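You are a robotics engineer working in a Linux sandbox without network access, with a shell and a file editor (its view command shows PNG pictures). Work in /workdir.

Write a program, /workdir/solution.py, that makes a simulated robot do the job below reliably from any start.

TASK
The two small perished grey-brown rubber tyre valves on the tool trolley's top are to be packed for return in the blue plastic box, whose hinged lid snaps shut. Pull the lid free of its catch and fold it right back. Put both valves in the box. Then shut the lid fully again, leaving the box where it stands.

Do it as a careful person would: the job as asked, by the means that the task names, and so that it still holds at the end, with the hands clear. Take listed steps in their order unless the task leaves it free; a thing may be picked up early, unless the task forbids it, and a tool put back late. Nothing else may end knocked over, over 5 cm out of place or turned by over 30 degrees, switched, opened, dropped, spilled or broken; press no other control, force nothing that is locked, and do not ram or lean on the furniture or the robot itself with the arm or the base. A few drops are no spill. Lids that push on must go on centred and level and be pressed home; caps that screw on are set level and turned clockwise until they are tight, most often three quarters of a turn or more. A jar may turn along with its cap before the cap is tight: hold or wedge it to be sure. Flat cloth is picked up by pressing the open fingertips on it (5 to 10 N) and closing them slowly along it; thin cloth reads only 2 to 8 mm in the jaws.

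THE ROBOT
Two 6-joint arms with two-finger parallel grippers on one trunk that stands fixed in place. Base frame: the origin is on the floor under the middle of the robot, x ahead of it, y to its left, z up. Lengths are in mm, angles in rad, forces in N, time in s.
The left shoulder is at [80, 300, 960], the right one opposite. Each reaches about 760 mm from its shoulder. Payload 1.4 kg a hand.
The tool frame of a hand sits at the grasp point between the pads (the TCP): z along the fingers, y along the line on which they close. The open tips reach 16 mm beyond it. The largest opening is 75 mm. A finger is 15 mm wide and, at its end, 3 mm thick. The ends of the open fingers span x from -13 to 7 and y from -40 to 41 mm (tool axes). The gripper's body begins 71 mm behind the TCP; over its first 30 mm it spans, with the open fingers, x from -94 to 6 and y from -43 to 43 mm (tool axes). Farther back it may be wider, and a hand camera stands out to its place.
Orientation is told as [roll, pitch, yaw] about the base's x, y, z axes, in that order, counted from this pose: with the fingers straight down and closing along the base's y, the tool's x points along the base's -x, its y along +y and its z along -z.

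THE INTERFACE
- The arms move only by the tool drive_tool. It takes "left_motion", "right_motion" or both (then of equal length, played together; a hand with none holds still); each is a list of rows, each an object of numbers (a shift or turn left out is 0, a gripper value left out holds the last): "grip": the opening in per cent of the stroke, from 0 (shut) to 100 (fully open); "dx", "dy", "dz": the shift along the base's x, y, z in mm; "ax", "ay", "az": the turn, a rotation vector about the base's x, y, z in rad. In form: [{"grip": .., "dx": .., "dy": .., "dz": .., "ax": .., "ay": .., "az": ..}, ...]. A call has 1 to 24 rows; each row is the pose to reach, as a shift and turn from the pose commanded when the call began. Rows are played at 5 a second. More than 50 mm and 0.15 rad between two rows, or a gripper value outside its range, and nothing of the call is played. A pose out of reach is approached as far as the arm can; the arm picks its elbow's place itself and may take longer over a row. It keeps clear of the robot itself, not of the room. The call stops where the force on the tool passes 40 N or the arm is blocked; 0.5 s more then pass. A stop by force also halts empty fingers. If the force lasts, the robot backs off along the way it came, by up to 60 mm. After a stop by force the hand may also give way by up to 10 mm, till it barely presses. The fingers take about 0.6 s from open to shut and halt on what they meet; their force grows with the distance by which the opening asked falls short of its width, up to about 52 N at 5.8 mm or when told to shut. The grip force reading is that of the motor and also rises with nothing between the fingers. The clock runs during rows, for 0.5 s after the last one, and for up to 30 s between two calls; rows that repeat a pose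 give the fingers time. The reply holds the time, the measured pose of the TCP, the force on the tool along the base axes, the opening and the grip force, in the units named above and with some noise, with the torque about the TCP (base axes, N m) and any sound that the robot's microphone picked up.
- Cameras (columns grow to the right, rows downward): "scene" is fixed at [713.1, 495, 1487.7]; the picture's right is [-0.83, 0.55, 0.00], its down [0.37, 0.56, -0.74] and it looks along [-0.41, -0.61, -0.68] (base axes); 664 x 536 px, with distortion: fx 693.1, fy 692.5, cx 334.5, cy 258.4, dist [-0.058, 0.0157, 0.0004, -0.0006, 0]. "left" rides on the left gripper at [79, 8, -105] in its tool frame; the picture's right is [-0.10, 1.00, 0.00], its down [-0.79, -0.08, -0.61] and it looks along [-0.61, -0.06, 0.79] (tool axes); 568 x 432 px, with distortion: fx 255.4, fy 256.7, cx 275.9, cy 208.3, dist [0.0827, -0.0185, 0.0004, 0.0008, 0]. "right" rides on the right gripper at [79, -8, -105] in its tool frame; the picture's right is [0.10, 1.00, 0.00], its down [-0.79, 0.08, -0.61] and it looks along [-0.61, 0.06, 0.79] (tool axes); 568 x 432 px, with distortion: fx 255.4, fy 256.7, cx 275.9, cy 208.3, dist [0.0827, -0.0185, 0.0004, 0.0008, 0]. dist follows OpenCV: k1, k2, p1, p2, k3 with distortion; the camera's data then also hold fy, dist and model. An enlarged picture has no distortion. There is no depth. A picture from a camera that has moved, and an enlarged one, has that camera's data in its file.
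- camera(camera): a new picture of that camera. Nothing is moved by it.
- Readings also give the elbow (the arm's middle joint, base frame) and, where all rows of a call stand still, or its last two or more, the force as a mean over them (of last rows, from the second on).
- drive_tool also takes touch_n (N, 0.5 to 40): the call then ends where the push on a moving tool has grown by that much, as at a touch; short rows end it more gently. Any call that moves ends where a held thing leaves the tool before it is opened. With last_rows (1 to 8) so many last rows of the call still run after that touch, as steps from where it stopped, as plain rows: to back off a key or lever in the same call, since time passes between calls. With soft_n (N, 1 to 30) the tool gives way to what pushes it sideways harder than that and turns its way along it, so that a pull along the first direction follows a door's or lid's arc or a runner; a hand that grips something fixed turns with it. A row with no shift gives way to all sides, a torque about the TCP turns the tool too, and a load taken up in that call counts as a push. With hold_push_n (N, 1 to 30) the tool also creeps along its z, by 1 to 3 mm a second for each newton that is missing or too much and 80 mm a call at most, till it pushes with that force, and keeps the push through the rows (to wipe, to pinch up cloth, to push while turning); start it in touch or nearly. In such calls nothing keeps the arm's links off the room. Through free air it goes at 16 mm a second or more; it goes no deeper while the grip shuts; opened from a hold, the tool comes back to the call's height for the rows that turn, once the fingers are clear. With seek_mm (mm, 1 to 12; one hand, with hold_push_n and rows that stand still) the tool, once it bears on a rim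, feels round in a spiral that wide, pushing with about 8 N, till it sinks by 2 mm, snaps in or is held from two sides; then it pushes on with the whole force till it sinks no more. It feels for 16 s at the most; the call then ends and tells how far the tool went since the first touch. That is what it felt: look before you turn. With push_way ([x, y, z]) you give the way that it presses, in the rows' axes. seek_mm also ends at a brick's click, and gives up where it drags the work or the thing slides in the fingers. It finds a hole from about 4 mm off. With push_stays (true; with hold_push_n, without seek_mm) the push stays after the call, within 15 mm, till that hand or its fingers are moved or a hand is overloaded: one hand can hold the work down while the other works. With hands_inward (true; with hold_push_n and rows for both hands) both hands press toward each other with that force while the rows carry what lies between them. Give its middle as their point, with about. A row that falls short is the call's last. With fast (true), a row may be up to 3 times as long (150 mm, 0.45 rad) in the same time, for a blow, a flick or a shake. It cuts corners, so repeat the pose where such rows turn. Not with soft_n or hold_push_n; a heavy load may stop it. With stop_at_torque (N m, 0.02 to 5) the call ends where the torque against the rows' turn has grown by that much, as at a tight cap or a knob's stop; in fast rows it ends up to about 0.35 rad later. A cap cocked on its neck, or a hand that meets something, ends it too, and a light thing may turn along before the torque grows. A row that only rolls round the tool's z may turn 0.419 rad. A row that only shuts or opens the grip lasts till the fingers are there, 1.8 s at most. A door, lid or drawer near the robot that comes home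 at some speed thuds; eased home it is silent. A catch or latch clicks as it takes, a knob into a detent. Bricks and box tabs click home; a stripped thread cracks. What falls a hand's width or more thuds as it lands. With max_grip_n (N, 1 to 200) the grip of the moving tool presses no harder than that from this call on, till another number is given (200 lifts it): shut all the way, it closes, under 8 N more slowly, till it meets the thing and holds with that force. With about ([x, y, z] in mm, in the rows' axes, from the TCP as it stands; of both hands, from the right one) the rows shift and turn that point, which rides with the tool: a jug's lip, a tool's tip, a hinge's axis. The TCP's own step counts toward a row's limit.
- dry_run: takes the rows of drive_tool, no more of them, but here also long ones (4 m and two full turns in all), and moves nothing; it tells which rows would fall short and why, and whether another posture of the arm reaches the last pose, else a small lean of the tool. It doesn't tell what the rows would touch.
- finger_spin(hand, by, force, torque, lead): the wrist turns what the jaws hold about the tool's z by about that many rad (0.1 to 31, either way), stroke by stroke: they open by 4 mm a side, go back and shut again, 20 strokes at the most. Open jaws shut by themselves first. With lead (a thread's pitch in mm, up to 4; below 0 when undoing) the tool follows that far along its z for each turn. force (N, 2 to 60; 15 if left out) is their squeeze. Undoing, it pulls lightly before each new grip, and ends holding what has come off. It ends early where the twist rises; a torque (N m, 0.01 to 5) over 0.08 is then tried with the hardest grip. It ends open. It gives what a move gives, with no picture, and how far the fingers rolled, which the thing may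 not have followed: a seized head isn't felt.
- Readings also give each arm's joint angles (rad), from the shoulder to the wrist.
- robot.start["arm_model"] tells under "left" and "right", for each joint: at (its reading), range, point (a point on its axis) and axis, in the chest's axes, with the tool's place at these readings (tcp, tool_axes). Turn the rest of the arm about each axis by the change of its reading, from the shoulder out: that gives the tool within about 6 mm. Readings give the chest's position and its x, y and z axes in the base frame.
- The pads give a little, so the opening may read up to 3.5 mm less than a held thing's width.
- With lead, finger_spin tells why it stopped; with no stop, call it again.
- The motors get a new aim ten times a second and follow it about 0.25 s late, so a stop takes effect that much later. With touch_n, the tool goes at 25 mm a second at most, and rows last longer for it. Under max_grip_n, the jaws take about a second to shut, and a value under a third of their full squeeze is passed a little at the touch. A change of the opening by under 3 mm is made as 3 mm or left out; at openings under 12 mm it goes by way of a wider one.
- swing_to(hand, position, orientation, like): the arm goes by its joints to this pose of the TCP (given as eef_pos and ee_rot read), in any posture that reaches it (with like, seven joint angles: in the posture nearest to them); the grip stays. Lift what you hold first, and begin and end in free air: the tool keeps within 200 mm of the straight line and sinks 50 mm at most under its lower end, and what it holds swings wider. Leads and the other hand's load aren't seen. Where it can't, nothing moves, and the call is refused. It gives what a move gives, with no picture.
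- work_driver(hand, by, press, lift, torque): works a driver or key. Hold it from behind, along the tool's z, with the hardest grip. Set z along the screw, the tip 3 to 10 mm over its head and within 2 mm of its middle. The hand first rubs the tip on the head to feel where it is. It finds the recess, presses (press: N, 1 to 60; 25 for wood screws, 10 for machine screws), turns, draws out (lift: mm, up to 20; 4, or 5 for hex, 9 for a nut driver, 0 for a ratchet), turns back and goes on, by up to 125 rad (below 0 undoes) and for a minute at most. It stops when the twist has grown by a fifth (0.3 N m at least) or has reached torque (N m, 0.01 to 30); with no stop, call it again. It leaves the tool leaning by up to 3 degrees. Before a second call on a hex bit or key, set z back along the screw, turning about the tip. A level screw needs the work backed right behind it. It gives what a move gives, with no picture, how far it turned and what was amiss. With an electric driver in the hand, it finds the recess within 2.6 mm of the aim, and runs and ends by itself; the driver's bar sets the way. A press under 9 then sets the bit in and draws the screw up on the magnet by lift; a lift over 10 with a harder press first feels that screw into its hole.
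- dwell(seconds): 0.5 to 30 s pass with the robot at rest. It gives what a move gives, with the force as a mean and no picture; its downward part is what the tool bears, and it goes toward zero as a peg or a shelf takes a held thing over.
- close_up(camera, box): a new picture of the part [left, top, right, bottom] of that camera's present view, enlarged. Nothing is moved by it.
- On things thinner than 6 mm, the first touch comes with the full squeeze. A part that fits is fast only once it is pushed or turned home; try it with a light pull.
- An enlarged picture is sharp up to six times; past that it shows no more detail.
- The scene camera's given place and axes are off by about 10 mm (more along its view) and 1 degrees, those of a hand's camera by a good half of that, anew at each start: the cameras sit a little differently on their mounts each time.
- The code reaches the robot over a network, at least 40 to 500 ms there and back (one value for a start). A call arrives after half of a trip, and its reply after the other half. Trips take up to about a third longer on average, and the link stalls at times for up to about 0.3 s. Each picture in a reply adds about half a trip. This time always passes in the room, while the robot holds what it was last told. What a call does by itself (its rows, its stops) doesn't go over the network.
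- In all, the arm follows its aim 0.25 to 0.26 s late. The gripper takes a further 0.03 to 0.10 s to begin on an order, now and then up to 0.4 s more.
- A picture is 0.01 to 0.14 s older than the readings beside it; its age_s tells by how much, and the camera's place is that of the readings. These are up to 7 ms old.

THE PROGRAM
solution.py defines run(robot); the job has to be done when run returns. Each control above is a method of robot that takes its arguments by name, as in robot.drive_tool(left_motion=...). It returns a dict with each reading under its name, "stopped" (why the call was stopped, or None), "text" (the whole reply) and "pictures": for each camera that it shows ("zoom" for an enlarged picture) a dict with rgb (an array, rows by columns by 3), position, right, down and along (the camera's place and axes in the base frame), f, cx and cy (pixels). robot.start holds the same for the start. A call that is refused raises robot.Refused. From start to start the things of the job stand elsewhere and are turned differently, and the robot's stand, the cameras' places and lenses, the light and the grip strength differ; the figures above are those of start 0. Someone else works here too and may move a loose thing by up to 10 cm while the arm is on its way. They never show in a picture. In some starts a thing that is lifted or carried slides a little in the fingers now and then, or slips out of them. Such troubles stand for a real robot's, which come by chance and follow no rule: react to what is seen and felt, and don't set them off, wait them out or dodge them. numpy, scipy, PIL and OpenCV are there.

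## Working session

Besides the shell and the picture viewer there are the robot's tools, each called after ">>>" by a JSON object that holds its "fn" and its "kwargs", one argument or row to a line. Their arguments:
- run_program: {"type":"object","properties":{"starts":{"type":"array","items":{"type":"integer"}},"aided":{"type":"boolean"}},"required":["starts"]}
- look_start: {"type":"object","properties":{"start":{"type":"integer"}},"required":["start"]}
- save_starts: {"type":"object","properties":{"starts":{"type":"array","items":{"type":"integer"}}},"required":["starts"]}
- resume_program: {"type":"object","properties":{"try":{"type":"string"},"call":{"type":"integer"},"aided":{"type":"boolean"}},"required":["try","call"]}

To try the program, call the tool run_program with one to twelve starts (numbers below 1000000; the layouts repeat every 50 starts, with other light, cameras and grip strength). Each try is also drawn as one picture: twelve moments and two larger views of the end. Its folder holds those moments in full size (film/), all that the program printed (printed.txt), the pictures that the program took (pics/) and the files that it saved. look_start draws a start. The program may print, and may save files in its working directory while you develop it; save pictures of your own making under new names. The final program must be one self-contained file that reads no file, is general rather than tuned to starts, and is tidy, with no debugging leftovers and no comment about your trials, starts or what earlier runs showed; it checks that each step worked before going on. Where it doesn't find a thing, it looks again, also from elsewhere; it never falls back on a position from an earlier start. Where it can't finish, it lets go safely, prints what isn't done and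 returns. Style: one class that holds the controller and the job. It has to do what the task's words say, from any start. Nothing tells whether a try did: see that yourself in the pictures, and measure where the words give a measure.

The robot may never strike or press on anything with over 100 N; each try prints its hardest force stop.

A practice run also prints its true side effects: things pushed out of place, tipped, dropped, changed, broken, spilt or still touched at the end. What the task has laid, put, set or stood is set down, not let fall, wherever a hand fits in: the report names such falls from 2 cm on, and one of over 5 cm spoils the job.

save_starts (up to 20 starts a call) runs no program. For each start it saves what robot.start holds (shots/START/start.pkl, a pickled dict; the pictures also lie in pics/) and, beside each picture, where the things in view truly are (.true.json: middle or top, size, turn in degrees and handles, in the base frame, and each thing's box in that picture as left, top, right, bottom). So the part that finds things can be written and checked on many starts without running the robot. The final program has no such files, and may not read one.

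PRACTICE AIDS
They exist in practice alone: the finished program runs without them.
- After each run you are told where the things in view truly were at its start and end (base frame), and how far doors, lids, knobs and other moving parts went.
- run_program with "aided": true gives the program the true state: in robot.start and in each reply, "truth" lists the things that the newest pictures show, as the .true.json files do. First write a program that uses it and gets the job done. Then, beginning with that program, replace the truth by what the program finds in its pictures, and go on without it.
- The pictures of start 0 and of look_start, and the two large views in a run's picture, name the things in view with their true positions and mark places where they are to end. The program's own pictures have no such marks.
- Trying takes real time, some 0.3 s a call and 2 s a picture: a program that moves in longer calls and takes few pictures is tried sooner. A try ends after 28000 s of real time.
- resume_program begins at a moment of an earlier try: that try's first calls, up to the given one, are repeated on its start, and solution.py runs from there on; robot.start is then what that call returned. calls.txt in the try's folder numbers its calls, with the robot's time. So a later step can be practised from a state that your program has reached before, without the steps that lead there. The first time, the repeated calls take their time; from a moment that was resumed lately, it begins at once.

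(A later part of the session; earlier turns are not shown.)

>>> {"fn": "resume_program", "kwargs": {
  "try": "runs/017_start25",
  "call": 39,
  "aided": true
}}

```text
start 25: the program ran to its end; ended at 57 s after 20 calls; force stops 0; side effects: lunch box is still touched; lunch box lid is still touched; picture: runs/022_start25/film.png
truly, at the start (base frame, mm): lunch box lid middle [460.0, 167.0, 837.0], turned to -0.0 degrees (shut 0.0, open 105.0); perished snap-in valve middle [473.0, -100.0, 779.0], turned -133.0 degrees; perished snap-in valve middle [473.0, -149.0, 779.0], turned -172.0 degrees; leak finder bottle middle [470.0, -245.0, 865.0], turned -110.0 degrees; lunch box middle [461.0, 170.0, 791.0], turned -20.0 degrees; sockets drawer middle [438.0, 45.0, 676.0], slid to 0.0 (shut 0.0, open 349.0); fire hose nozzle middle [620.0, -465.0, 975.0], turned -90.0 degrees; paste brush middle [593.0, -73.0, 778.0], turned -98.0 degrees; spanners drawer middle [438.0, 45.0, 601.0], slid to 0.0 (shut 0.0, open 349.0); long tyre lever middle [690.0, 45.0, 777.0], turned -88.0 degrees
truly, at the end (base frame, mm): lunch box lid middle [461.0, 168.0, 837.0], turned to -0.0 degrees (shut 0.0, open 105.0); perished snap-in valve middle [473.0, -100.0, 779.0], turned -133.0 degrees; lunch box middle [462.0, 170.0, 792.0], turned -20.0 degrees; sockets drawer middle [438.0, 45.0, 676.0], slid to 0.0 (shut 0.0, open 349.0); leak finder bottle middle [470.0, -245.0, 865.0], turned -110.0 degrees; paste brush middle [593.0, -73.0, 778.0], turned -98.0 degrees; spanners drawer middle [438.0, 45.0, 601.0], slid to 0.0 (shut 0.0, open 349.0); long tyre lever middle [690.0, 45.0, 777.0], turned -88.0 degrees; valves drawer middle [431.0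, 45.0, 510.0], slid to 0.0 (shut 0.0, open 349.0); fitting trolley middle [523.0, 45.0, 395.0], turned -90.0 degrees
truly, parts that move: lunch box lid turns from 0 (shut) to 105 (open) degrees: -0 at the start, -0 to -0 on the way, -0 at the end; sockets drawer slides from 0 (shut) to 349 (open) mm: 0 at the start, 0 to 0 on the way, 0 at the end; spanners drawer slides from 0 (shut) to 349 (open) mm: 0 at the start, 0 to 0 on the way, 0 at the end; valves drawer slides from 0 (shut) to 349 (open) mm: 0 at the start, 0 to 0 on the way, 0 at the end; air tools drawer slides from 0 (shut) to 349 (open) mm: 0 at the start, 0 to 0 on the way, 0 at the end
s at the shoulder); short by 164.0 mm and 2.897 rad; another posture of the arm reaches the last pose)
68 -115 0 [ 0.76  0.84  2.1  -0.95  1.14 -1.32] 0 right hand would fall short: row 1 (row 1: the arm would meet the other arm; short by 4.0 mm and 0.017 rad; no clear posture reaches the last pose from here; it does with the tool turned by [0.209, -0
68 -115 -25 [ 0.94  0.86  2.07 -0.97  1.71 -1.08] 0 every row is in reach
{'stopped': None, 'text': 'every row is in reach', 'every row is in reach': '', 'truth': [{'name': 'lunch box lid', 'centre': [461.0, 168.0, 837.0], 'handles': [[437.0, 102.0, 821.0]], 'moves': 'turns', 'axis': [-0.94, 0.34, 0.0], 'pivot': [486.0, 237.0, 815.0], 'now': -0.0, 'shut_open': [0.0, 105.0]}, {'name': 'perished snap-in valve', 'centre': [473.0, -100.0, 779.0], 'size': [18.0, 44.0, 18.0], 'yaw': -133.0, 'tilt': 0, 'foot_top_z': [770.0, 788.0]}, {'name': 'perished snap-in valve', 'centre': [473.0, -149.0, 779.0], 'size': [18.0, 44.0, 18.0], 'yaw': -172.0, 'tilt': 0, 'foot_top_z': [770.0, 788.0]}, {'name': 'lunch box', 'centre': [462.0, 170.0, 792.0], 'size': [210.0, 138.0, 43.0], 'yaw': -20.0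, 'tilt': 0, 'foot_top_z': [770.0, 813.0]}, {'name': 'sockets drawer', 'centre': [438.0, 45.0, 676.0], 'handles': [[254.0, 45.0, 697.0]], 'moves': 'slides', 'axis': [-1.0, 0.0, 0.0], 'now': 0.0, 'shut_open': [0.0, 349.0]}, {'name': 'leak finder bottle', 'centre': [470.0, -245.0, 865.0], 'size': [72.0, 72.0, 190.0], 'yaw': -110.0, 'tilt': 0, 'foot_top_z': [770.0, 960.0]}, {'name': 'paste brush', 'centre': [593.0, -73.0, 778.0], 'size': [255.0, 17.0, 18.0], 'yaw': -98.0, 'tilt': 18, 'foot_top_z': [765.0, 790.0]}, {'name': 'spanners drawer', 'centre': [438.0, 45.0, 601.0], 'handles': [[254.0, 45.0, 622.0]], 'moves': 'slides', 'axis': [-1.0, 0.0, 0.0], 'now': 0.0, 'shut_open': [0.0, 349.0]}, {'name': 'long tyre lever', 'centre': [690.0, 45.0, 777.0], 'size': [500.0, 26.0, 14.0], 'yaw': -88.0, 'tilt': 0, 'foot_top_z': [770.0, 784.0]}, {'name': 'valves drawer', 'centre': [431.0, 45.0, 510.0], 'handles': [[254.0, 45.0, 547.0]], 'moves': 'slides', 'axis': [-1.0, 0.0, 0.0], 'now': 0.0, 'shut_open': [0.0, 349.0]}, {'name': 'fitting trolley', 'centre': [523.0, 45.0, 395.0], 'size': [724.0, 454.0, 790.0], 'yaw': -90.0, 'tilt': 0, 'foot_top_z': [0.0, 790.0]}, {'name': 'air tools drawer', 'centre': [421.0, 45.0, 381.0], 'handles': [[254.0, 45.0, 447.0]], 'moves': 'slides', 'axis': [-1.0, 0.0, 0.0], 'now': 0.0, 'shut_open': [0.0, 349.0]}], 'pictures': {}}
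```

```bash
cd /workdir && R=$(ls -d runs/* | tail -1); cut -c1-260 $R/printed.txt | head -24
```

```text
[0]  t=45.3 l pos [435.4, 96.3, 830.5] err [0. 0. 0.] rot [0. 0. 0.] F [-1.0, -0.4, -0.3] T [0.08, 0.0, 0.08] gap 69.2 gf 57.6 stop None
[0]  t=45.3 r pos [311.6, -191.9, 845.2] err [0. 0. 0.] rot [0. 0. 0.] F [3.1, 0.3, -0.2] T [-0.08, 0.09, -0.04] gap 74.9 gf 0.1 stop None
[2] b0 t=50.4 r pos [377.5, -62.9, 827.2] err [2.4 1.8 2.6] rot [ 0.1 -0.2  0.5] F [-0.4, -1.5, 3.8] T [-0.06, 0.08, -0.02] gap 0.0 gf 43.8 stop None
55 -90 0 [ 0.78  0.77  2.03 -0.57  1.21 -1.83] 0 right hand would fall short: row 1 (row 1: the arm would meet the other arm; short by 25.0 mm and 0.017 rad; no clear posture reaches the last pose from here; it does with the tool turned by [0.244, -
55 -90 -25 [ 0.95  0.79  1.98 -0.59  1.7  -1.48] 0 every row is in reach
55 90 0 [ 0.59  0.87  1.77 -0.36  1.07  1.18] 0 right hand would fall short: row 1 (row 1: the arm would meet the other arm; short by 49.0 mm and 0.89 rad; no clear posture reaches the last pose from here; it does with the tool turned by [0.209, 0.
55 90 -25 [ 0.76  1.09  2.21 -1.13  1.49 -2.06] 546 right hand would fall short: row 1 (row 1: joint 6 at its end (1 is at the shoulder); short by 166.0 mm and 2.845 rad; no clear posture reaches the last pose from here; it does with the tool turned by
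55 -115 0 [ 0.78  0.74  1.97 -0.49  1.22 -1.4 ] 0 right hand would fall short: row 1 (row 1: the arm would meet the other arm; short by 25.0 mm and 0.07 rad; no clear posture reaches the last pose from here; it does with the tool turned by [0.209, -0
55 -115 -25 [ 0.93  0.77  1.94 -0.52  1.69 -1.05] 0 every row is in reach
62 -90 0 [ 0.77  0.83  2.09 -0.81  1.17 -1.8 ] 0 right hand would fall short: row 1 (row 1: the arm would meet the other arm; short by 15.0 mm and 0.0 rad; no clear posture reaches the last pose from here; it does with the tool turned by [0.244, -0.
62 -90 -25 [ 0.95  0.85  2.05 -0.84  1.72 -1.49] 0 every row is in reach
62 90 0 [ 0.58  0.92  1.84 -0.6   1.01  1.23] 0 every row is in reach
62 90 -25 [ 0.77  1.23  2.14 -1.33  1.53 -2.06] 544 right hand would fall short: row 1 (row 1: joint 6 at its end (1 is at the shoulder); short by 165.0 mm and 2.88 rad; no clear posture reaches the last pose from here; it does with the tool turned by 
62 -115 0 [ 0.77  0.79  2.05 -0.74  1.17 -1.36] 0 right hand would fall short: row 1 (row 1: the arm would meet the other arm; short by 15.0 mm and 0.035 rad; no clear posture reaches the last pose from here; it does with the tool turned by [0.209, -
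62 -115 -25 [ 0.94  0.81  2.02 -0.76  1.7  -1.06] 0 every row is in reach
68 -90 0 [ 0.76  0.9   2.12 -1.02  1.14 -1.76] 0 every row is in reach
68 -90 -25 [ 0.95  0.92  2.08 -1.04  1.73 -1.51] 0 every row is in reach
68 90 0 [ 0.57  0.97  1.88 -0.81  0.97  1.29] 0 every row is in reach
68 90 -25 [ 0.78  1.37  2.04 -1.49  1.54 -2.06] 545 right hand would fall short: row 1 (row 1: joint 6 at its end (1 is at the shoulder); short by 164.0 mm and 2.897 rad; another posture of the arm reaches the last pose)
68 -115 0 [ 0.76  0.84  2.1  -0.95  1.14 -1.32] 0 right hand would fall short: row 1 (row 1: the arm would meet the other arm; short by 4.0 mm and 0.017 rad; no clear posture reaches the last pose from here; it does with the tool turned by [0.209, -0
68 -115 -25 [ 0.94  0.86  2.07 -0.97  1.71 -1.08] 0 every row is in reach
{'stopped': None, 'text': 'every row is in reach', 'every row is in reach': '', 'truth': [{'name': 'lunch box lid', 'centre': [461.0, 168.0, 837.0], 'handles': [[437.0, 102.0, 821.0]], 'moves': 'turns', 'axis': [-0.94, 0.34, 0.0], 'pivot': [486.0, 237.0, 815.0
```

```bash
cd /workdir && ls && cat lib.py && cat solution.py
```

```text
__pycache__
kit.py
lib.py
pics
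plan_test.py
runs
shots
solution.py
start0
tmp
vis.py
"""experiment library"""
import numpy as np, cv2, pickle
from scipy import ndimage as ndi
from scipy.optimize import least_squares
from scipy.spatial.transform import Rotation as Rot
import vis
from vis import *
vis.SH.update(a=69.4,r=27.1,d0=9.8,d1=6.3,z1=3.6,dl=2.7,zl=67.1,dl2=4.3,zl2=68.2,dm=9.4,zm=72.1,dt=25.1,zt=73.8,tx=71.8,ty=34.5,hx=-70.3,hr=4,hy0=38.4,hy1=77.8,px=71.9,pz0=22.3,py=23.9)
np.set_printoptions(precision=2,suppress=True,linewidth=200)
rad=np.radians
def H(R=np.eye(3),p=(0,0,0)):
    T=np.eye(4); T[:3,:3]=R; T[:3,3]=p; return T
def tr(x=0,y=0,z=0): return H(p=(x,y,z))
def rx(a): return H(rv([rad(a),0,0]))
def ry(a): return H(rv([0,rad(a),0]))
def rz(a): return H(rv([0,0,rad(a)]))
inv=np.linalg.inv
def app(T,X): return np.asarray(X,float)@T[:3,:3].T+T[:3,3]
def logR(R): return Rot.from_matrix(R).as_rotvec()
def twist(A,B): return np.r_[B[:3,3]-A[:3,3],logR(B[:3,:3]@A[:3,:3].T)]
DOWN=H(R0)
TIP=np.array([7.,0,16.])
BAND=np.array([3,12,10,4,5,3])*1e-3
class Lab:
    def __init__(s,robot):
        s.r=robot; s.last=dict(robot.start); s.truth=robot.start.get('truth'); s.n=0; s.log=[]
        m=robot.start.get('arm_model') or pickle.load(open('/workdir/shots/25/start.pkl','rb'))['arm_model']
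        s.arm={h:Arm(m[h]) for h in('left','right')}
        s.dirn={h:np.zeros(6) for h in s.arm}; s.off={h:np.zeros(3) for h in s.arm}
        s.aim={h:s.tool(h) for h in s.arm}; s.v=True; s.box={}; s.cams={}
    def tool(s,h): return H(rpy2R(s.last[h+'_ee_rot']),s.last[h+'_eef_pos'])
    def q(s,h): return np.array(s.last[h+'_joint angles'])[[0,1,3,4,5,6]]
    def gap(s,h): return s.last[h+'_finger_gap']
    def fk(s,h,q): p,R=s.arm[h].fk(q); return H(R,p)
    def ik(s,h,T,q0=None): return s.arm[h].ik(T[:3,3],T[:3,:3],s.q(h) if q0 is None else q0)
    def jac(s,h):
        p,R,P,A=s.arm[h].fk(s.q(h),True); return np.vstack([np.cross(A,p-P).T,A.T])
    def take(s,rep):
        s.last.update(rep); s.n+=1
        if rep.get('truth'): s.truth=rep['truth']
        return rep
    def show(s,h,tag=''):
        L=s.last; e=twist(s.aim[h],s.tool(h))
        print(f"[{s.n}] {tag} t={L['clock']} {h[0]} pos {L[h+'_eef_pos']} err {np.round(e[:3],1)} rot {np.round(np.degrees(e[3:]),1)} F {L[h+'_wrist_force']} T {L[h+'_torque']} gap {L[h+'_finger_gap']} gf {L[h+'_gripper_force']} stop {L.get('stopped')}")
    def drive(s,tw,gap=None,tag=None,**kw):
        """tw: {hand: list of twists from the present aim}"""
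        n=max(len(t) for t in tw.values()); done={h:np.zeros(6) for h in tw}
        for a in range(0,n,24):
            args={}; q0={h:s.q(h) for h in tw}
            for h,t in tw.items():
                t=(list(t)+[t[-1]]*n)[:n][a:a+24]; rows=[]
                for e in t:
                    d=np.r_[e[:3]-done[h][:3],logR(rv(e[3:])@rv(done[h][3:]).T)]
                    row=dict(zip(('dx','dy','dz','ax','ay','az'),map(float,d)))
                    g=gap.get(h) if isinstance(gap,dict) else gap
                    if g is not None: row['grip']=float(np.clip(g/0.75,0,100))
                    rows.append(row)
                args[h+'_motion']=rows; done[h]=t[-1]
                s.aim[h]=H(rv(d[3:])@s.aim[h][:3,:3],s.aim[h][:3,3]+d[:3])
            rep=s.take(s.r.drive_tool(**args,**kw))
            extra=[l for l in rep['text'].split('\n') if not l.startswith(('left_','right_','left joints','right joints','chest','clock'))]
            if extra: print('    !!',[e[-110:] for e in extra])
            for h in tw:
                dq=s.q(h)-q0[h]; s.dirn[h]=np.where(abs(dq)>0.0015,np.sign(dq),s.dirn[h])
                if tag is not None: s.show(h,tag)
                s.log.append((h,s.q(h),s.aim[h],s.tool(h),s.last[h+'_wrist_force'],s.last[h+'_torque'])); pickle.dump(s.log,open('log.pkl','wb'))
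            if rep['stopped'] or 'out of reach' in rep['text']:
                for h in tw: s.aim[h]=s.tool(h)
                break
        return rep
    def shift(s,h,d=(0,0,0),w=(0,0,0),gap=None,step=40,rstep=0.13,hold=0,tag=None,**kw):
        e=np.r_[d,w].astype(float); n=max(1,int(np.ceil(max(np.linalg.norm(e[:3])/step,np.linalg.norm(e[3:])/rstep))))
        return s.drive({h:[e*min(k,n)/n for k in range(1,n+1+hold)]},gap,tag,**kw)
    def line(s,h,T,**kw):
        e=twist(s.tool(h),T); return s.shift(h,e[:3],e[3:],**kw)
    def joint(s,h,T,gap=None,tag=None):
        q0=s.q(h); q1,err=s.ik(h,T)
        if err>1: print('ik err',err,q1)
        T0=s.fk(h,q0); Ts=[s.fk(h,q0+(q1-q0)*k/60) for k in range(61)]; path=[]; last=T0
        for k in range(1,61):
            e=twist(last,Ts[min(k+1,60)])
            if k==60 or np.linalg.norm(e[:3])>42 or np.linalg.norm(e[3:])>0.135: path.append(twist(T0,Ts[k])); last=Ts[k]
        return s.drive({h:path},gap,tag)
    def settle(s,h,T,tol=1.0,tries=6):
        for k in range(tries):
            e=twist(s.tool(h),T)
            if np.linalg.norm(e[:3])<tol and np.linalg.norm(e[3:])<0.02: break
            J=s.jac(h); dq=np.linalg.solve(J,e); big=abs(dq)*np.maximum(np.linalg.norm(J[:3],axis=0),60)>0.4*tol
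            dq=np.where(big,dq+np.sign(dq)*BAND*np.where(np.sign(dq)==s.dirn[h],0.1,0.8),0)
            t=J@dq
            if 'out of reach' in s.shift(h,t[:3],t[3:],step=12)['text']: break
        e=twist(s.tool(h),T)
        if s.v: print('   settle',k,e[:3],np.degrees(e[3:]))
    def pic(s,cam,name=None,box=None):
        rep=s.r.camera(camera=cam) if box is None else s.r.close_up(camera=cam,box=[int(b) for b in box])
        s.take(rep); P=rep['pictures']; P=dict(P.get('zoom') or P[cam])
        if name:
            cv2.imwrite(name+'.png',P['rgb'][...,::-1])
            pickle.dump((P,{k:v for k,v in s.last.items() if k!='pictures'}),open(name+'.pkl','wb'))
        P['position']=np.array(P['position'],float)
        if cam in s.off: P['position']=P['position']+s.tool(cam)[:3,:3]@s.off[cam]
        return P
    def thing(s,name): return [t for t in s.truth if t['name']==name and 'centre' in t]
    def status(s,pic=None):
        if pic: s.pic(*pic)
        b=s.thing('lunch box'); l=s.thing('lunch box lid')
        print('      BOX',[(t['centre'],t['yaw'],t['tilt']) for t in b],'LID',[(t['now'],t['handles']) for t in l])
    def true_box(s):
        t=s.thing('lunch box')[0]; l=s.thing('lunch box lid')[0]; f=np.array(t['centre'])-l['pivot']
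        return tr(*t['centre'][:2],770)@rz(np.degrees(np.arctan2(f[1],f[0])))
    def watch(s,cam,X,name,w=60):
        P=s.cams.get(cam)
        if P is None: P=s.cams[cam]=s.pic(cam)
        u=project(P,X)[0]; s.status((cam,name,[u[0]-w,u[1]-w*.76,u[0]+w,u[1]+w*.76]))
    def calib(s,h,name=None):
        s.off[h]=np.zeros(3); P=s.pic(h,name,[170,120,390,290]); s.off[h]=tip_offset(P,s.tool(h),s.gap(h)); print('calib',h,s.off[h].tolist())
    def see(s,h,B,name=None,flat=False):
        P=s.pic(h,name); T=s.tool(h)
        hide=hand_mask(P,T[:3,3],T[:3,:3],s.gap(h),7)
        c,R,pts,r=fit_box(P,B[:3,3],B[:3,:3],hide,*([(15,15,.02,.01,.01,3)] if flat else [])); B=H(R,c)
        if name: cv2.imwrite(name+'_o.png',overlay(P,c,R,pts,2))
        g=s.gap(h)/2; rel=inv(B)@T
        if s.v: print('   see',name,'res %.2f n %d'%(np.median(abs(r)),len(r)),'box',c,np.degrees(Rot.from_matrix(R).as_euler('xyz')),'tips',app(rel,TIP+[0,g,0]),app(rel,TIP-[0,g,0]),'z',rel[:3,2])
        s.box[h]=B
        return B
def tip_offset(P,T,gap):
    f=cv2.GaussianBlur(P['rgb'].astype(np.float32),(0,0),1.0); bl=f[...,2]-f[...,0]; U=[];X=[]
    for sg in(1,-1):
        x=app(T,TIP+[0,sg*(gap/2+1.5),0]); u=project(P,x)[0].astype(int); w=70
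        x0,y0=max(u[0]-w,0),max(u[1]-w,0); sub=bl[y0:u[1]+w,x0:u[0]+w]
        th=(np.percentile(sub,2)+np.percentile(sub,70))/2; l,n=ndi.label(sub<th)
        k=np.argmax(np.bincount(l[-1],minlength=2)[1:])+1; yy,xx=np.nonzero(l==k); top=yy<=yy.min()+2
        U.append([x0+xx[top].mean(),y0+yy.min()-0.5]); X.append(x)
    U=np.array(U);X=np.array(X)
    res=lambda o:(project(P,X-T[:3,:3]@o)-U).ravel()
    r=least_squares(res,np.zeros(3)); print('tip res',r.fun,U.ravel())
    return r.x
def grip_pose(mid,th,roll,yaw=0):
    """tool pose in the box frame: point between the tips' corners at mid, lean th toward the wall, roll about the front axis"""
    return tr(*mid)@rz(yaw)@rx(roll)@ry(th)@DOWN@tr(*-TIP)
KP=np.array([80,80,80,10,10,10.])
def loaded(s,h,q,f,at,m=(0,0,0)):
    """pose to command so that the hand at joints q exerts force f at point at, and moment m (N m)"""
    p,R,P,A=s.arm[h].fk(q,True); tau=np.cross(A,np.array(at)-P)@np.array(f)/1000+A@np.array(m)
    return s.fk(h,q+tau/KP),q+tau/KP
def strut(a,z,th,roll,d=0,sy=-1):
    """tool pose, tip on the base wall at angle a round the front corner"""
    n=np.array([np.cos(rad(a)),sy*np.sin(rad(a)),0]); p=np.array([42.3,sy*77.9,z])+n*(25.5+d)
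    return tr(*p)@rz(sy*a)@ry(th)@rz(roll)@DOWN@tr(-2,0,-16)
def brace(y,z,th,roll,d=0,yaw=0):
    return tr(67+d,y,z)@rz(yaw)@ry(th)@rz(roll)@DOWN@tr(-2,0,-16)
import sys; sys.path.insert(0,'/workdir')
from lib import *
def run(robot):
    s=Lab(robot); h='left'; g='right'; C=tr(462,170,770)@rz(-110); s.show(h); s.show(g)
    s.line(g,tr(0,0,30)@s.tool(g),gap=0)
    s.joint(g,C@brace(0,45,60,-90,170),tag='b0')
    for th in(55,62,68):
      for roll in(-90,90,-115):
        for yaw in(0,-25):
          T=C@brace(0,20,th,roll,0,yaw); e=twist(s.tool(g),T); q,err=s.ik(g,T)
          r=robot.dry_run(right_motion=[dict(zip(('dx','dy','dz','ax','ay','az'),map(float,e)))])
          print(th,roll,yaw,q,round(err),r['text'][:200].replace('\n',' | '))
    print(r)
```

```bash
cd /workdir && cat kit.py vis.py && ls runs tmp
```

```text
"""development helpers"""
import numpy as np, cv2, pickle, json
from scipy.spatial.transform import Rotation as Rot
R0=np.diag([-1.,1.,-1.])
def rpy2R(rpy): return Rot.from_euler('xyz',rpy).as_matrix()@R0
def R2rpy(R): return Rot.from_matrix(R@R0).as_euler('xyz')
def rv(v): return Rot.from_rotvec(v).as_matrix()
def unit(v):
    v=np.asarray(v,float); return v/np.linalg.norm(v)
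class Arm:
    def __init__(s,m,chest=(0,0,960.)):
        s.idx=[0,1,3,4,5,6]
        s.at=np.array(m['at'])[s.idx]; s.rng=np.array(m['range'])[s.idx]
        s.pt=np.array(m['point'])[s.idx]+np.array(chest); s.ax=np.array([unit(m['axis'][i]) for i in s.idx])
        s.tcp=np.array(m['tcp'])+np.array(chest); U,_,V=np.linalg.svd(np.array(m['tool_axes']).T); s.R=U@V
    def fk(s,q,full=False):
        R=np.eye(3); t=np.zeros(3); P=[];A=[]
        for i in range(6):
            P.append(R@s.pt[i]+t); A.append(R@s.ax[i])
            Ri=cv2.Rodrigues(s.ax[i]*(q[i]-s.at[i]))[0]
            t=R@(s.pt[i]-Ri@s.pt[i])+t; R=R@Ri
        p=R@s.tcp+t
        if full: return p,R@s.R,np.array(P),np.array(A)
        return p,R@s.R
    def ik(s,p,R,q0=None,it=60,margin=0.0):
        q=(s.at if q0 is None else np.array(q0)).copy()
        lo,hi=s.rng[:,0]+margin,s.rng[:,1]-margin
        for k in range(it):
            pp,RR,P,A=s.fk(q,True)
            e=np.r_[p-pp,200*cv2.Rodrigues(R@RR.T)[0].ravel()]
            if np.linalg.norm(e)<0.2: break
            J=np.vstack([np.cross(A,pp-P).T,200*A.T])
            dq=np.linalg.solve(J.T@J+100*np.eye(6),J.T@e)
            m=np.abs(dq).max()
            if m>0.4: dq*=0.4/m
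            q=np.clip(q+dq,lo,hi)
        return q,np.linalg.norm(e)
class Dev:
    def __init__(s,robot,verbose=True):
        s.r=robot; s.last=dict(robot.start); s.v=verbose; s.n=0; s.log=[]
        s.cmd={h:s.pose(h) for h in('left','right')}
        s.truth=robot.start.get('truth')
    def pose(s,h): return np.array(s.last[h+'_eef_pos'],float),rpy2R(s.last[h+'_ee_rot'])
    def take(s,rep,tag=''):
        s.last.update(rep); s.n+=1
        if rep.get('truth'): s.truth=rep['truth']
        s.log.append({**{k:v for k,v in rep.items() if k!='pictures'},'cmd':dict(s.cmd)}); pickle.dump(s.log,open('log.pkl','wb'))
        return rep
    def show(s,h,tag=''):
        L=s.last; c=s.cmd[h]; p,R=s.pose(h)
        print(f"[{s.n}] {tag} t={L['clock']} {h} pos {p} err {np.round(p-c[0],1)} roterr {np.round(np.degrees(Rot.from_matrix(R@c[1].T).as_rotvec()),1)} F {L[h+'_wrist_force']} T {L[h+'_torque']} gap {L[h+'_finger_gap']} gf {L[h+'_gripper_force']} stop {L.get('stopped')}")
    def rows(s,h,p,R,step=40,rstep=0.13,n=None):
        p0,R0_=s.cmd[h]; d=np.array(p,float)-p0; w=Rot.from_matrix(R@R0_.T).as_rotvec()
        if n is None: n=max(1,int(np.ceil(max(np.linalg.norm(d)/step,np.linalg.norm(w)/rstep))))
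        return [(p0+d*k/n,rv(w*k/n)@R0_) for k in range(1,n+1)]
    def play(s,paths,grip=None,tag='',**kw):
        n=max(len(p) for p in paths.values())
        for a in range(0,n,24):
            args={}
            for h,path in paths.items():
                path=(path+[path[-1]]*n)[:n][a:a+24]; p0,R0_=s.cmd[h]; rows=[]
                for p,R in path:
                    d=p-p0; w=Rot.from_matrix(R@R0_.T).as_rotvec()
                    row=dict(dx=float(d[0]),dy=float(d[1]),dz=float(d[2]),ax=float(w[0]),ay=float(w[1]),az=float(w[2]))
                    if grip is not None: row['grip']=float(grip)
                    rows.append(row)
                args[h+'_motion']=rows; s.cmd[h]=path[-1]
            rep=s.take(s.r.drive_tool(**args,**kw))
            for h in paths:
                if s.v: s.show(h,tag)
            extra=[l for l in rep['text'].split('\n') if not l.startswith(('left_','right_','left joints','right joints','chest','clock'))]
            if extra and s.v: print('    ',extra)
            if rep['stopped']:
                for h in paths: s.cmd[h]=s.pose(h)
                break
        return rep
    def move(s,h,p=None,R=None,grip=None,step=40,rstep=0.13,hold=0,tag='',**kw):
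        p=s.cmd[h][0] if p is None else np.array(p,float); R=s.cmd[h][1] if R is None else R
        path=s.rows(h,p,R,step,rstep); path+= [path[-1]]*hold
        return s.play({h:path},grip,tag,**kw)
    def pic(s,cam,name=None,box=None):
        rep=s.r.camera(camera=cam) if box is None else s.r.close_up(camera=cam,box=[int(b) for b in box])
        s.take(rep); P=rep['pictures']; P=P.get('zoom') or P[cam]
        if name:
            cv2.imwrite(name+'.png',P['rgb'][...,::-1])
            pickle.dump((P,{k:v for k,v in s.last.items() if k!='pictures'}),open(name+'.pkl','wb'))
        return P
    def thing(s,name):
        T=s.truth['things'] if isinstance(s.truth,dict) else s.truth
        return [t for t in T if t['name']==name]
def project(P,X):
    X=np.atleast_2d(X)-P['position']; M=np.array([P['right'],P['down'],P['along']]); c=X@M.T
    x,y=c[:,0]/c[:,2],c[:,1]/c[:,2]
    if P.get('dist') is not None:
        k1,k2,p1,p2,k3=P['dist']; r=x*x+y*y; g=1+k1*r+k2*r*r+k3*r**3
        x,y=x*g+2*p1*x*y+p2*(r+2*x*x),y*g+p1*(r+2*y*y)+2*p2*x*y
    return np.c_[P['f']*x+P['cx'],P.get('fy',P['f'])*y+P['cy']]
def frame(z,x):
    z=unit(z); x=unit(np.array(x,float)-z*np.dot(x,z)); return np.c_[x,np.cross(z,x),z]
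def status(d):
    for t in d.thing('lunch box')+d.thing('lunch box lid'):
        print('      ',t['name'],t['centre'],{k:t[k] for k in('yaw','tilt','now','handles') if k in t})
from kit import *
from scipy.optimize import least_squares
from scipy import ndimage as ndi
def ringp(a,b,r,z,n=6):
    t=np.concatenate([np.linspace(0,np.pi/2,n)+k*np.pi/2 for k in range(4)])
    sx=np.repeat([1,-1,-1,1],n); sy=np.repeat([1,1,-1,-1],n)
    return np.c_[sx*(a-r)+r*np.cos(t),sy*(b-r)+r*np.sin(t),np.full(4*n,z)]
def bar(x,z,r,y0,y1,n=10):
    t=np.arange(n)*2*np.pi/n
    return np.vstack([np.c_[x+r*np.cos(t),np.full(n,y),z+r*np.sin(t)] for y in(y0,y1)])
def cub(x0,x1,y,z0,z1): return np.array([[a,b,c] for a in(x0,x1) for b in(-y,y) for c in(z0,z1)],float)
SH=dict(a=69,r=26,d0=9,d1=6,z1=3,dl=2.4,zl=67,dl2=4.5,zl2=70,dm=10,zm=74,dt=25,zt=77,tx=72.3,ty=35,hx=-71,hr=3.5,hy0=38,hy1=76,px=73,pz0=23,py=24.5)
def parts(s=SH):
    a,r=s['a'],s['r']
    body=np.vstack([ringp(a-d,105-d,max(r-d,4),z) for d,z in[(s['d0'],0),(s['d1'],s['z1']),(0,43),(0,44.5),(s['dl'],s['zl']),(s['dl2'],s['zl2']),(s['dm'],s['zm']),(s['dt'],s['zt'])]])
    tab=np.vstack([bar(s['tx'],50,3.5,-s['ty']+1,s['ty']-1),cub(62,s['tx'],s['ty'],47,53)])
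    return [body,tab,bar(s['hx'],44,s['hr'],s['hy0'],s['hy1']),bar(s['hx'],44,s['hr'],-s['hy0'],-s['hy1']),cub(60,s['px'],s['py'],s['pz0'],42)]
def sdist(pts,polys):
    D=[]
    for v in polys:
        h=v[cv2.convexHull(v.astype(np.float32),returnPoints=False).ravel()]
        e=np.roll(h,-1,0)-h; n=np.c_[e[:,1],-e[:,0]]; n/=np.linalg.norm(n,axis=1)[:,None]+1e-12
        D.append((pts@n.T-(h*n).sum(1)).max(1))
    return np.min(D,0)
def K(P): return np.array([[P['f'],0,P['cx']],[0,P.get('fy',P['f']),P['cy']],[0,0,1.]])
def undist(P,uv):
    d=P.get('dist'); return cv2.undistortPoints(np.asarray(uv,float).reshape(-1,1,2),K(P),None if d is None else np.array(d,float))[:,0]
def camR(P):
    U,_,V=np.linalg.svd(np.c_[P['right'],P['down'],P['along']]); return U@V
def norm_proj(P,X):
    c=(X-P['position'])@camR(P); return c[:,:2]/np.maximum(c[:,2:],5)
def blue(rgb):
    f=cv2.GaussianBlur(rgb.astype(np.float32),(0,0),0.7); bl=f[...,2]-f[...,0]
    m=(bl>22)&(f[...,1]>0.3*f[...,2])&(f[...,2]>1.55*f[...,0])
    return cv2.morphologyEx(m.astype(np.uint8),cv2.MORPH_OPEN,np.ones((3,3))),bl
def fingers(gap):
    out=[]
    for s in(1,-1):
        g=gap/2
        out.append(np.array([[7,s*g,16],[7,s*(g+3),16],[-4,s*g,16],[-4,s*(g+3),16],[7,s*g,-58],[7,s*(g+30),-58],[-80,s*g,-58],[-80,s*(g+30),-58]],float))
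    out.append(cub(-94,9,60,-90,-56))
    return out
def hand_mask(P,p,R,gap,grow):
    m=np.zeros(P['rgb'].shape[:2],np.uint8)
    for f in fingers(gap):
        u=project(P,f@R.T+p); cv2.fillConvexPoly(m,cv2.convexHull(np.clip(u,-3000,3000).astype(np.int32)),1)
    return cv2.dilate(m,np.ones((2*grow+1,2*grow+1),np.uint8))
def contour(P,pred,hide=None,every=2):
    m,bl=blue(P['rgb']); n,l,st,_=cv2.connectedComponentsWithStats(m)
    keep=np.zeros(n,bool)
    for i in range(1,n): keep[i]=st[i,4]>30 and (pred[l==i].mean()>0.4)
    m=ndi.binary_fill_holes(cv2.morphologyEx(keep[l].astype(np.uint8),cv2.MORPH_CLOSE,np.ones((5,5))))
    out=[]
    for c in cv2.findContours(m.astype(np.uint8),0,1)[0]:
        if len(c)<30: continue
        c=c[:,0].astype(float)
        cs=ndi.gaussian_filter1d(c,1.5,axis=0,mode='wrap'); t=np.roll(cs,-1,0)-np.roll(cs,1,0); nn=np.c_[t[:,1],-t[:,0]]; nn/=np.linalg.norm(nn,axis=1)[:,None]+1e-9
        k=np.arange(-3,3.01,0.25); S=cs[:,None]+nn[:,None]*k[None,:,None]
        v=ndi.map_coordinates(bl,[S[...,1],S[...,0]],order=1,mode='nearest'); g=np.abs(np.gradient(v,axis=1))**3
        o=(g*k).sum(1)/(g.sum(1)+1e-9); p=cs+nn*o[:,None]
        ok=(c[:,0]>3)&(c[:,1]>3)&(c[:,0]<m.shape[1]-4)&(c[:,1]<m.shape[0]-4)
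        if hide is not None: ok&=hide[c[:,1].astype(int),c[:,0].astype(int)]==0
        out.append(p[ok][::every])
    return np.vstack(out) if out else np.zeros((0,2))
def pred_mask(P,c,R):
    m=np.zeros(P['rgb'].shape[:2],np.uint8)
    u=norm_proj(P,parts()[0]@R.T+c)*P['f']+[P['cx'],P['cy']]
    cv2.fillConvexPoly(m,cv2.convexHull(np.clip(u,-3000,3000).astype(np.int32)),1); return m
def numjac(res,h): return lambda x:np.array([(res(x+h*e)-res(x-h*e))/(2*h) for e in np.eye(len(x))]).T
def fit_box(P,c,R,hide=None,sig=(15,15,15,3,3,3)):
    pts=contour(P,pred_mask(P,c,R),hide); q=undist(P,pts)*P['f']; PT=parts()
    pose=lambda x:(c+x[:3],rv(np.radians(x[3:]))@R)
    def res(x):
        cc,RR=pose(x); return sdist(q,[norm_proj(P,p@RR.T+cc)*P['f'] for p in PT])
    x=np.zeros(6)
    for fs in(8,2,0.6):
        f=lambda x:np.r_[res(x),x/np.array(sig)*fs*2]
        x=least_squares(f,x,jac=numjac(f,0.02),loss='cauchy',f_scale=fs,max_nfev=15).x
    r=res(x)
    return pose(x)+(pts,r)
def overlay(P,c,R,pts=None,k=1.0,s=SH,extra=()):
    im=cv2.resize(P['rgb'][...,::-1],None,fx=k,fy=k,interpolation=cv2.INTER_CUBIC)
    dr=lambda u,col,cl=True:cv2.polylines(im,[np.round(np.clip((u+.5)*k*16-8,-1e5,1e5)).astype(np.int32)],cl,col,1,cv2.LINE_AA,4)
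    for p in parts(s):
        X=p@R.T+c; i=cv2.convexHull(norm_proj(P,X).astype(np.float32),returnPoints=False).ravel(); X=X[i]
        X=np.vstack([X[j]+(X[(j+1)%len(X)]-X[j])*t for j in range(len(X)) for t in np.arange(0,1,.125)])
        dr(project(P,X),(0,255,255))
    for X in extra: dr(project(P,X),(0,255,0),False)
    if pts is not None:
        for u in pts: cv2.circle(im,tuple(np.round((u+.5)*k-.5).astype(int).tolist()),0,(0,0,255),-1)
    return im
runs:
002_start1
004_start5
005_start5
006_start5
007_start1
007_start13
007_start16
007_start6
008_start5
009_start25
010_start25
011_start25
012_start25
013_start25
014_start25
015_start25
016_start25
017_start25
018_start25
019_start25
020_start25
021_start25
022_start25

tmp:
fric.py
kp.py
m0.png
m1.png
mont.py
ov.py
shape.py
shape2.py
state.pkl
t1.py
t2.py
tab.py
```

```bash
cd /workdir && cat runs/022_start25/printed.txt | cut -c1-220; cat runs/022_start25/calls.txt | tail -30; ls runs/022_start25 runs/017_start25; cat start0/pics/000_scene.true.json 2>/dev/null | head -100; cat shots/25/pics/*scene*.true.json | head -150
```

```text
[0]  t=45.3 l pos [435.4, 96.3, 830.5] err [0. 0. 0.] rot [0. 0. 0.] F [-1.0, -0.4, -0.3] T [0.08, 0.0, 0.08] gap 69.2 gf 57.6 stop None
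[0]  t=45.3 r pos [311.6, -191.9, 845.2] err [0. 0. 0.] rot [0. 0. 0.] F [3.1, 0.3, -0.2] T [-0.08, 0.09, -0.04] gap 74.9 gf 0.1 stop None
[2] b0 t=50.4 r pos [377.5, -62.9, 827.2] err [2.4 1.8 2.6] rot [ 0.1 -0.2  0.5] F [-0.4, -1.5, 3.8] T [-0.06, 0.08, -0.02] gap 0.0 gf 43.8 stop None
55 -90 0 [ 0.78  0.77  2.03 -0.57  1.21 -1.83] 0 right hand would fall short: row 1 (row 1: the arm would meet the other arm; short by 25.0 mm and 0.017 rad; no clear posture reaches the last pose from here; it does with
55 -90 -25 [ 0.95  0.79  1.98 -0.59  1.7  -1.48] 0 every row is in reach
55 90 0 [ 0.59  0.87  1.77 -0.36  1.07  1.18] 0 right hand would fall short: row 1 (row 1: the arm would meet the other arm; short by 49.0 mm and 0.89 rad; no clear posture reaches the last pose from here; it does with t
55 90 -25 [ 0.76  1.09  2.21 -1.13  1.49 -2.06] 546 right hand would fall short: row 1 (row 1: joint 6 at its end (1 is at the shoulder); short by 166.0 mm and 2.845 rad; no clear posture reaches the last pose from here;
55 -115 0 [ 0.78  0.74  1.97 -0.49  1.22 -1.4 ] 0 right hand would fall short: row 1 (row 1: the arm would meet the other arm; short by 25.0 mm and 0.07 rad; no clear posture reaches the last pose from here; it does with
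55 -115 -25 [ 0.93  0.77  1.94 -0.52  1.69 -1.05] 0 every row is in reach
62 -90 0 [ 0.77  0.83  2.09 -0.81  1.17 -1.8 ] 0 right hand would fall short: row 1 (row 1: the arm would meet the other arm; short by 15.0 mm and 0.0 rad; no clear posture reaches the last pose from here; it does with t
62 -90 -25 [ 0.95  0.85  2.05 -0.84  1.72 -1.49] 0 every row is in reach
62 90 0 [ 0.58  0.92  1.84 -0.6   1.01  1.23] 0 every row is in reach
62 90 -25 [ 0.77  1.23  2.14 -1.33  1.53 -2.06] 544 right hand would fall short: row 1 (row 1: joint 6 at its end (1 is at the shoulder); short by 165.0 mm and 2.88 rad; no clear posture reaches the last pose from here; 
62 -115 0 [ 0.77  0.79  2.05 -0.74  1.17 -1.36] 0 right hand would fall short: row 1 (row 1: the arm would meet the other arm; short by 15.0 mm and 0.035 rad; no clear posture reaches the last pose from here; it does wit
62 -115 -25 [ 0.94  0.81  2.02 -0.76  1.7  -1.06] 0 every row is in reach
68 -90 0 [ 0.76  0.9   2.12 -1.02  1.14 -1.76] 0 every row is in reach
68 -90 -25 [ 0.95  0.92  2.08 -1.04  1.73 -1.51] 0 every row is in reach
68 90 0 [ 0.57  0.97  1.88 -0.81  0.97  1.29] 0 every row is in reach
68 90 -25 [ 0.78  1.37  2.04 -1.49  1.54 -2.06] 545 right hand would fall short: row 1 (row 1: joint 6 at its end (1 is at the shoulder); short by 164.0 mm and 2.897 rad; another posture of the arm reaches the last pose)
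68 -115 0 [ 0.76  0.84  2.1  -0.95  1.14 -1.32] 0 right hand would fall short: row 1 (row 1: the arm would meet the other arm; short by 4.0 mm and 0.017 rad; no clear posture reaches the last pose from here; it does with
68 -115 -25 [ 0.94  0.86  2.07 -0.97  1.71 -1.08] 0 every row is in reach
{'stopped': None, 'text': 'every row is in reach', 'every row is in reach': '', 'truth': [{'name': 'lunch box lid', 'centre': [461.0, 168.0, 837.0], 'handles': [[437.0, 102.0, 821.0]], 'moves': 'turns', 'axis': [-0.94, 0
30 35.4 s camera
31 37.5 s drive_tool
32 38.5 s drive_tool
33 39.6 s drive_tool
34 39.9 s camera
35 41.4 s drive_tool
36 42.4 s drive_tool
37 42.7 s camera
38 44.9 s drive_tool
39 45.3 s camera
40 47.1 s drive_tool
41 50.4 s drive_tool
42 50.7 s dry_run
43 51.1 s dry_run
44 51.5 s dry_run
45 51.8 s dry_run
46 52.1 s dry_run
47 52.5 s dry_run
48 52.8 s dry_run
49 53.1 s dry_run
50 53.5 s dry_run
51 53.8 s dry_run
52 54.2 s dry_run
53 54.5 s dry_run
54 54.8 s dry_run
55 55.2 s dry_run
56 55.6 s dry_run
57 55.9 s dry_run
58 56.3 s dry_run
59 56.6 s dry_run
runs/017_start25:
a0.pkl
a0.png
a0_o.png
a1.pkl
a1.png
a1_o.png
a2.pkl
a2.png
a2_o.png
a3.pkl
a3.png
a3_o.png
a4.pkl
a4.png
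a4_o.png
calls.txt
film
film.png
pics
printed.txt
r0.pkl
r0.png
r0_o.png
r1.pkl
r1.png
r1_o.png
r2.pkl
r2.png
r2_o.png
solution.py

runs/022_start25:
calls.txt
film
film.png
log.pkl
pics
printed.txt
solution.py
{"time_s": 0.0, "things": [{"name": "lunch box lid", "centre": [460.0, 167.0, 837.0], "handles": [[437.0, 102.0, 820.0]], "moves": "turns", "axis": [-0.94, 0.34, 0.0], "pivot": [485.0, 237.0, 814.0], "now": -0.0, "shut_open": [0.0, 105.0], "box": [206, 271, 310, 370]}, {"name": "perished snap-in valve", "centre": [473.0, -100.0, 779.0], "size": [18.0, 44.0, 18.0], "yaw": -133.0, "tilt": 0, "foot_top_z": [770.0, 788.0], "box": [346, 258, 356, 276]}, {"name": "perished snap-in valve", "centre": [473.0, -149.0, 779.0], "size": [18.0, 44.0, 18.0], "yaw": -172.0, "tilt": 0, "foot_top_z": [770.0, 788.0], "box": [361, 247, 377, 264]}, {"name": "leak finder bottle", "centre": [470.0, -245.0, 865.0], "size": [72.0, 72.0, 190.0], "yaw": -110.0, "tilt": 0, "foot_top_z": [770.0, 960.0], "box": [382, 157, 419, 249]}, {"name": "lunch box", "centre": [461.0, 170.0, 791.0], "size": [210.0, 138.0, 43.0], "yaw": -20.0, "tilt": 0, "foot_top_z": [770.0, 813.0], "box": [203, 319, 310, 385]}, {"name": "sockets drawer", "centre": [438.0, 45.0, 676.0], "handles": [[254.0, 45.0, 697.0]], "moves": "slides", "axis": [-1.0, 0.0, 0.0], "now": 0.0, "shut_open": [0.0, 349.0], "box": [223, 283, 481, 514]}, {"name": "fire hose nozzle", "centre": [620.0, -465.0, 975.0], "size": [80.0, 78.0, 240.0], "yaw": -90.0, "tilt": 0, "foot_top_z": [855.0, 1095.0], "box": [409, 46, 418, 154]}, {"name": "paste brush", "centre": [593.0, -73.0, 778.0], "size": [255.0, 17.0, 18.0], "yaw": -98.0, "tilt": 18, "foot_top_z": [765.0, 790.0], "box": [246, 224, 349, 274]}, {"name": "spanners drawer", "centre": [438.0, 45.0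, 601.0], "handles": [[254.0, 45.0, 622.0]], "moves": "slides", "axis": [-1.0, 0.0, 0.0], "now": 0.0, "shut_open": [0.0, 349.0], "box": [224, 313, 477, 540]}, {"name": "long tyre lever", "centre": [690.0, 45.0, 777.0], "size": [500.0, 26.0, 14.0], "yaw": -88.0, "tilt": 0, "foot_top_z": [770.0, 784.0], "box": [119, 239, 251, 319]}]}
```

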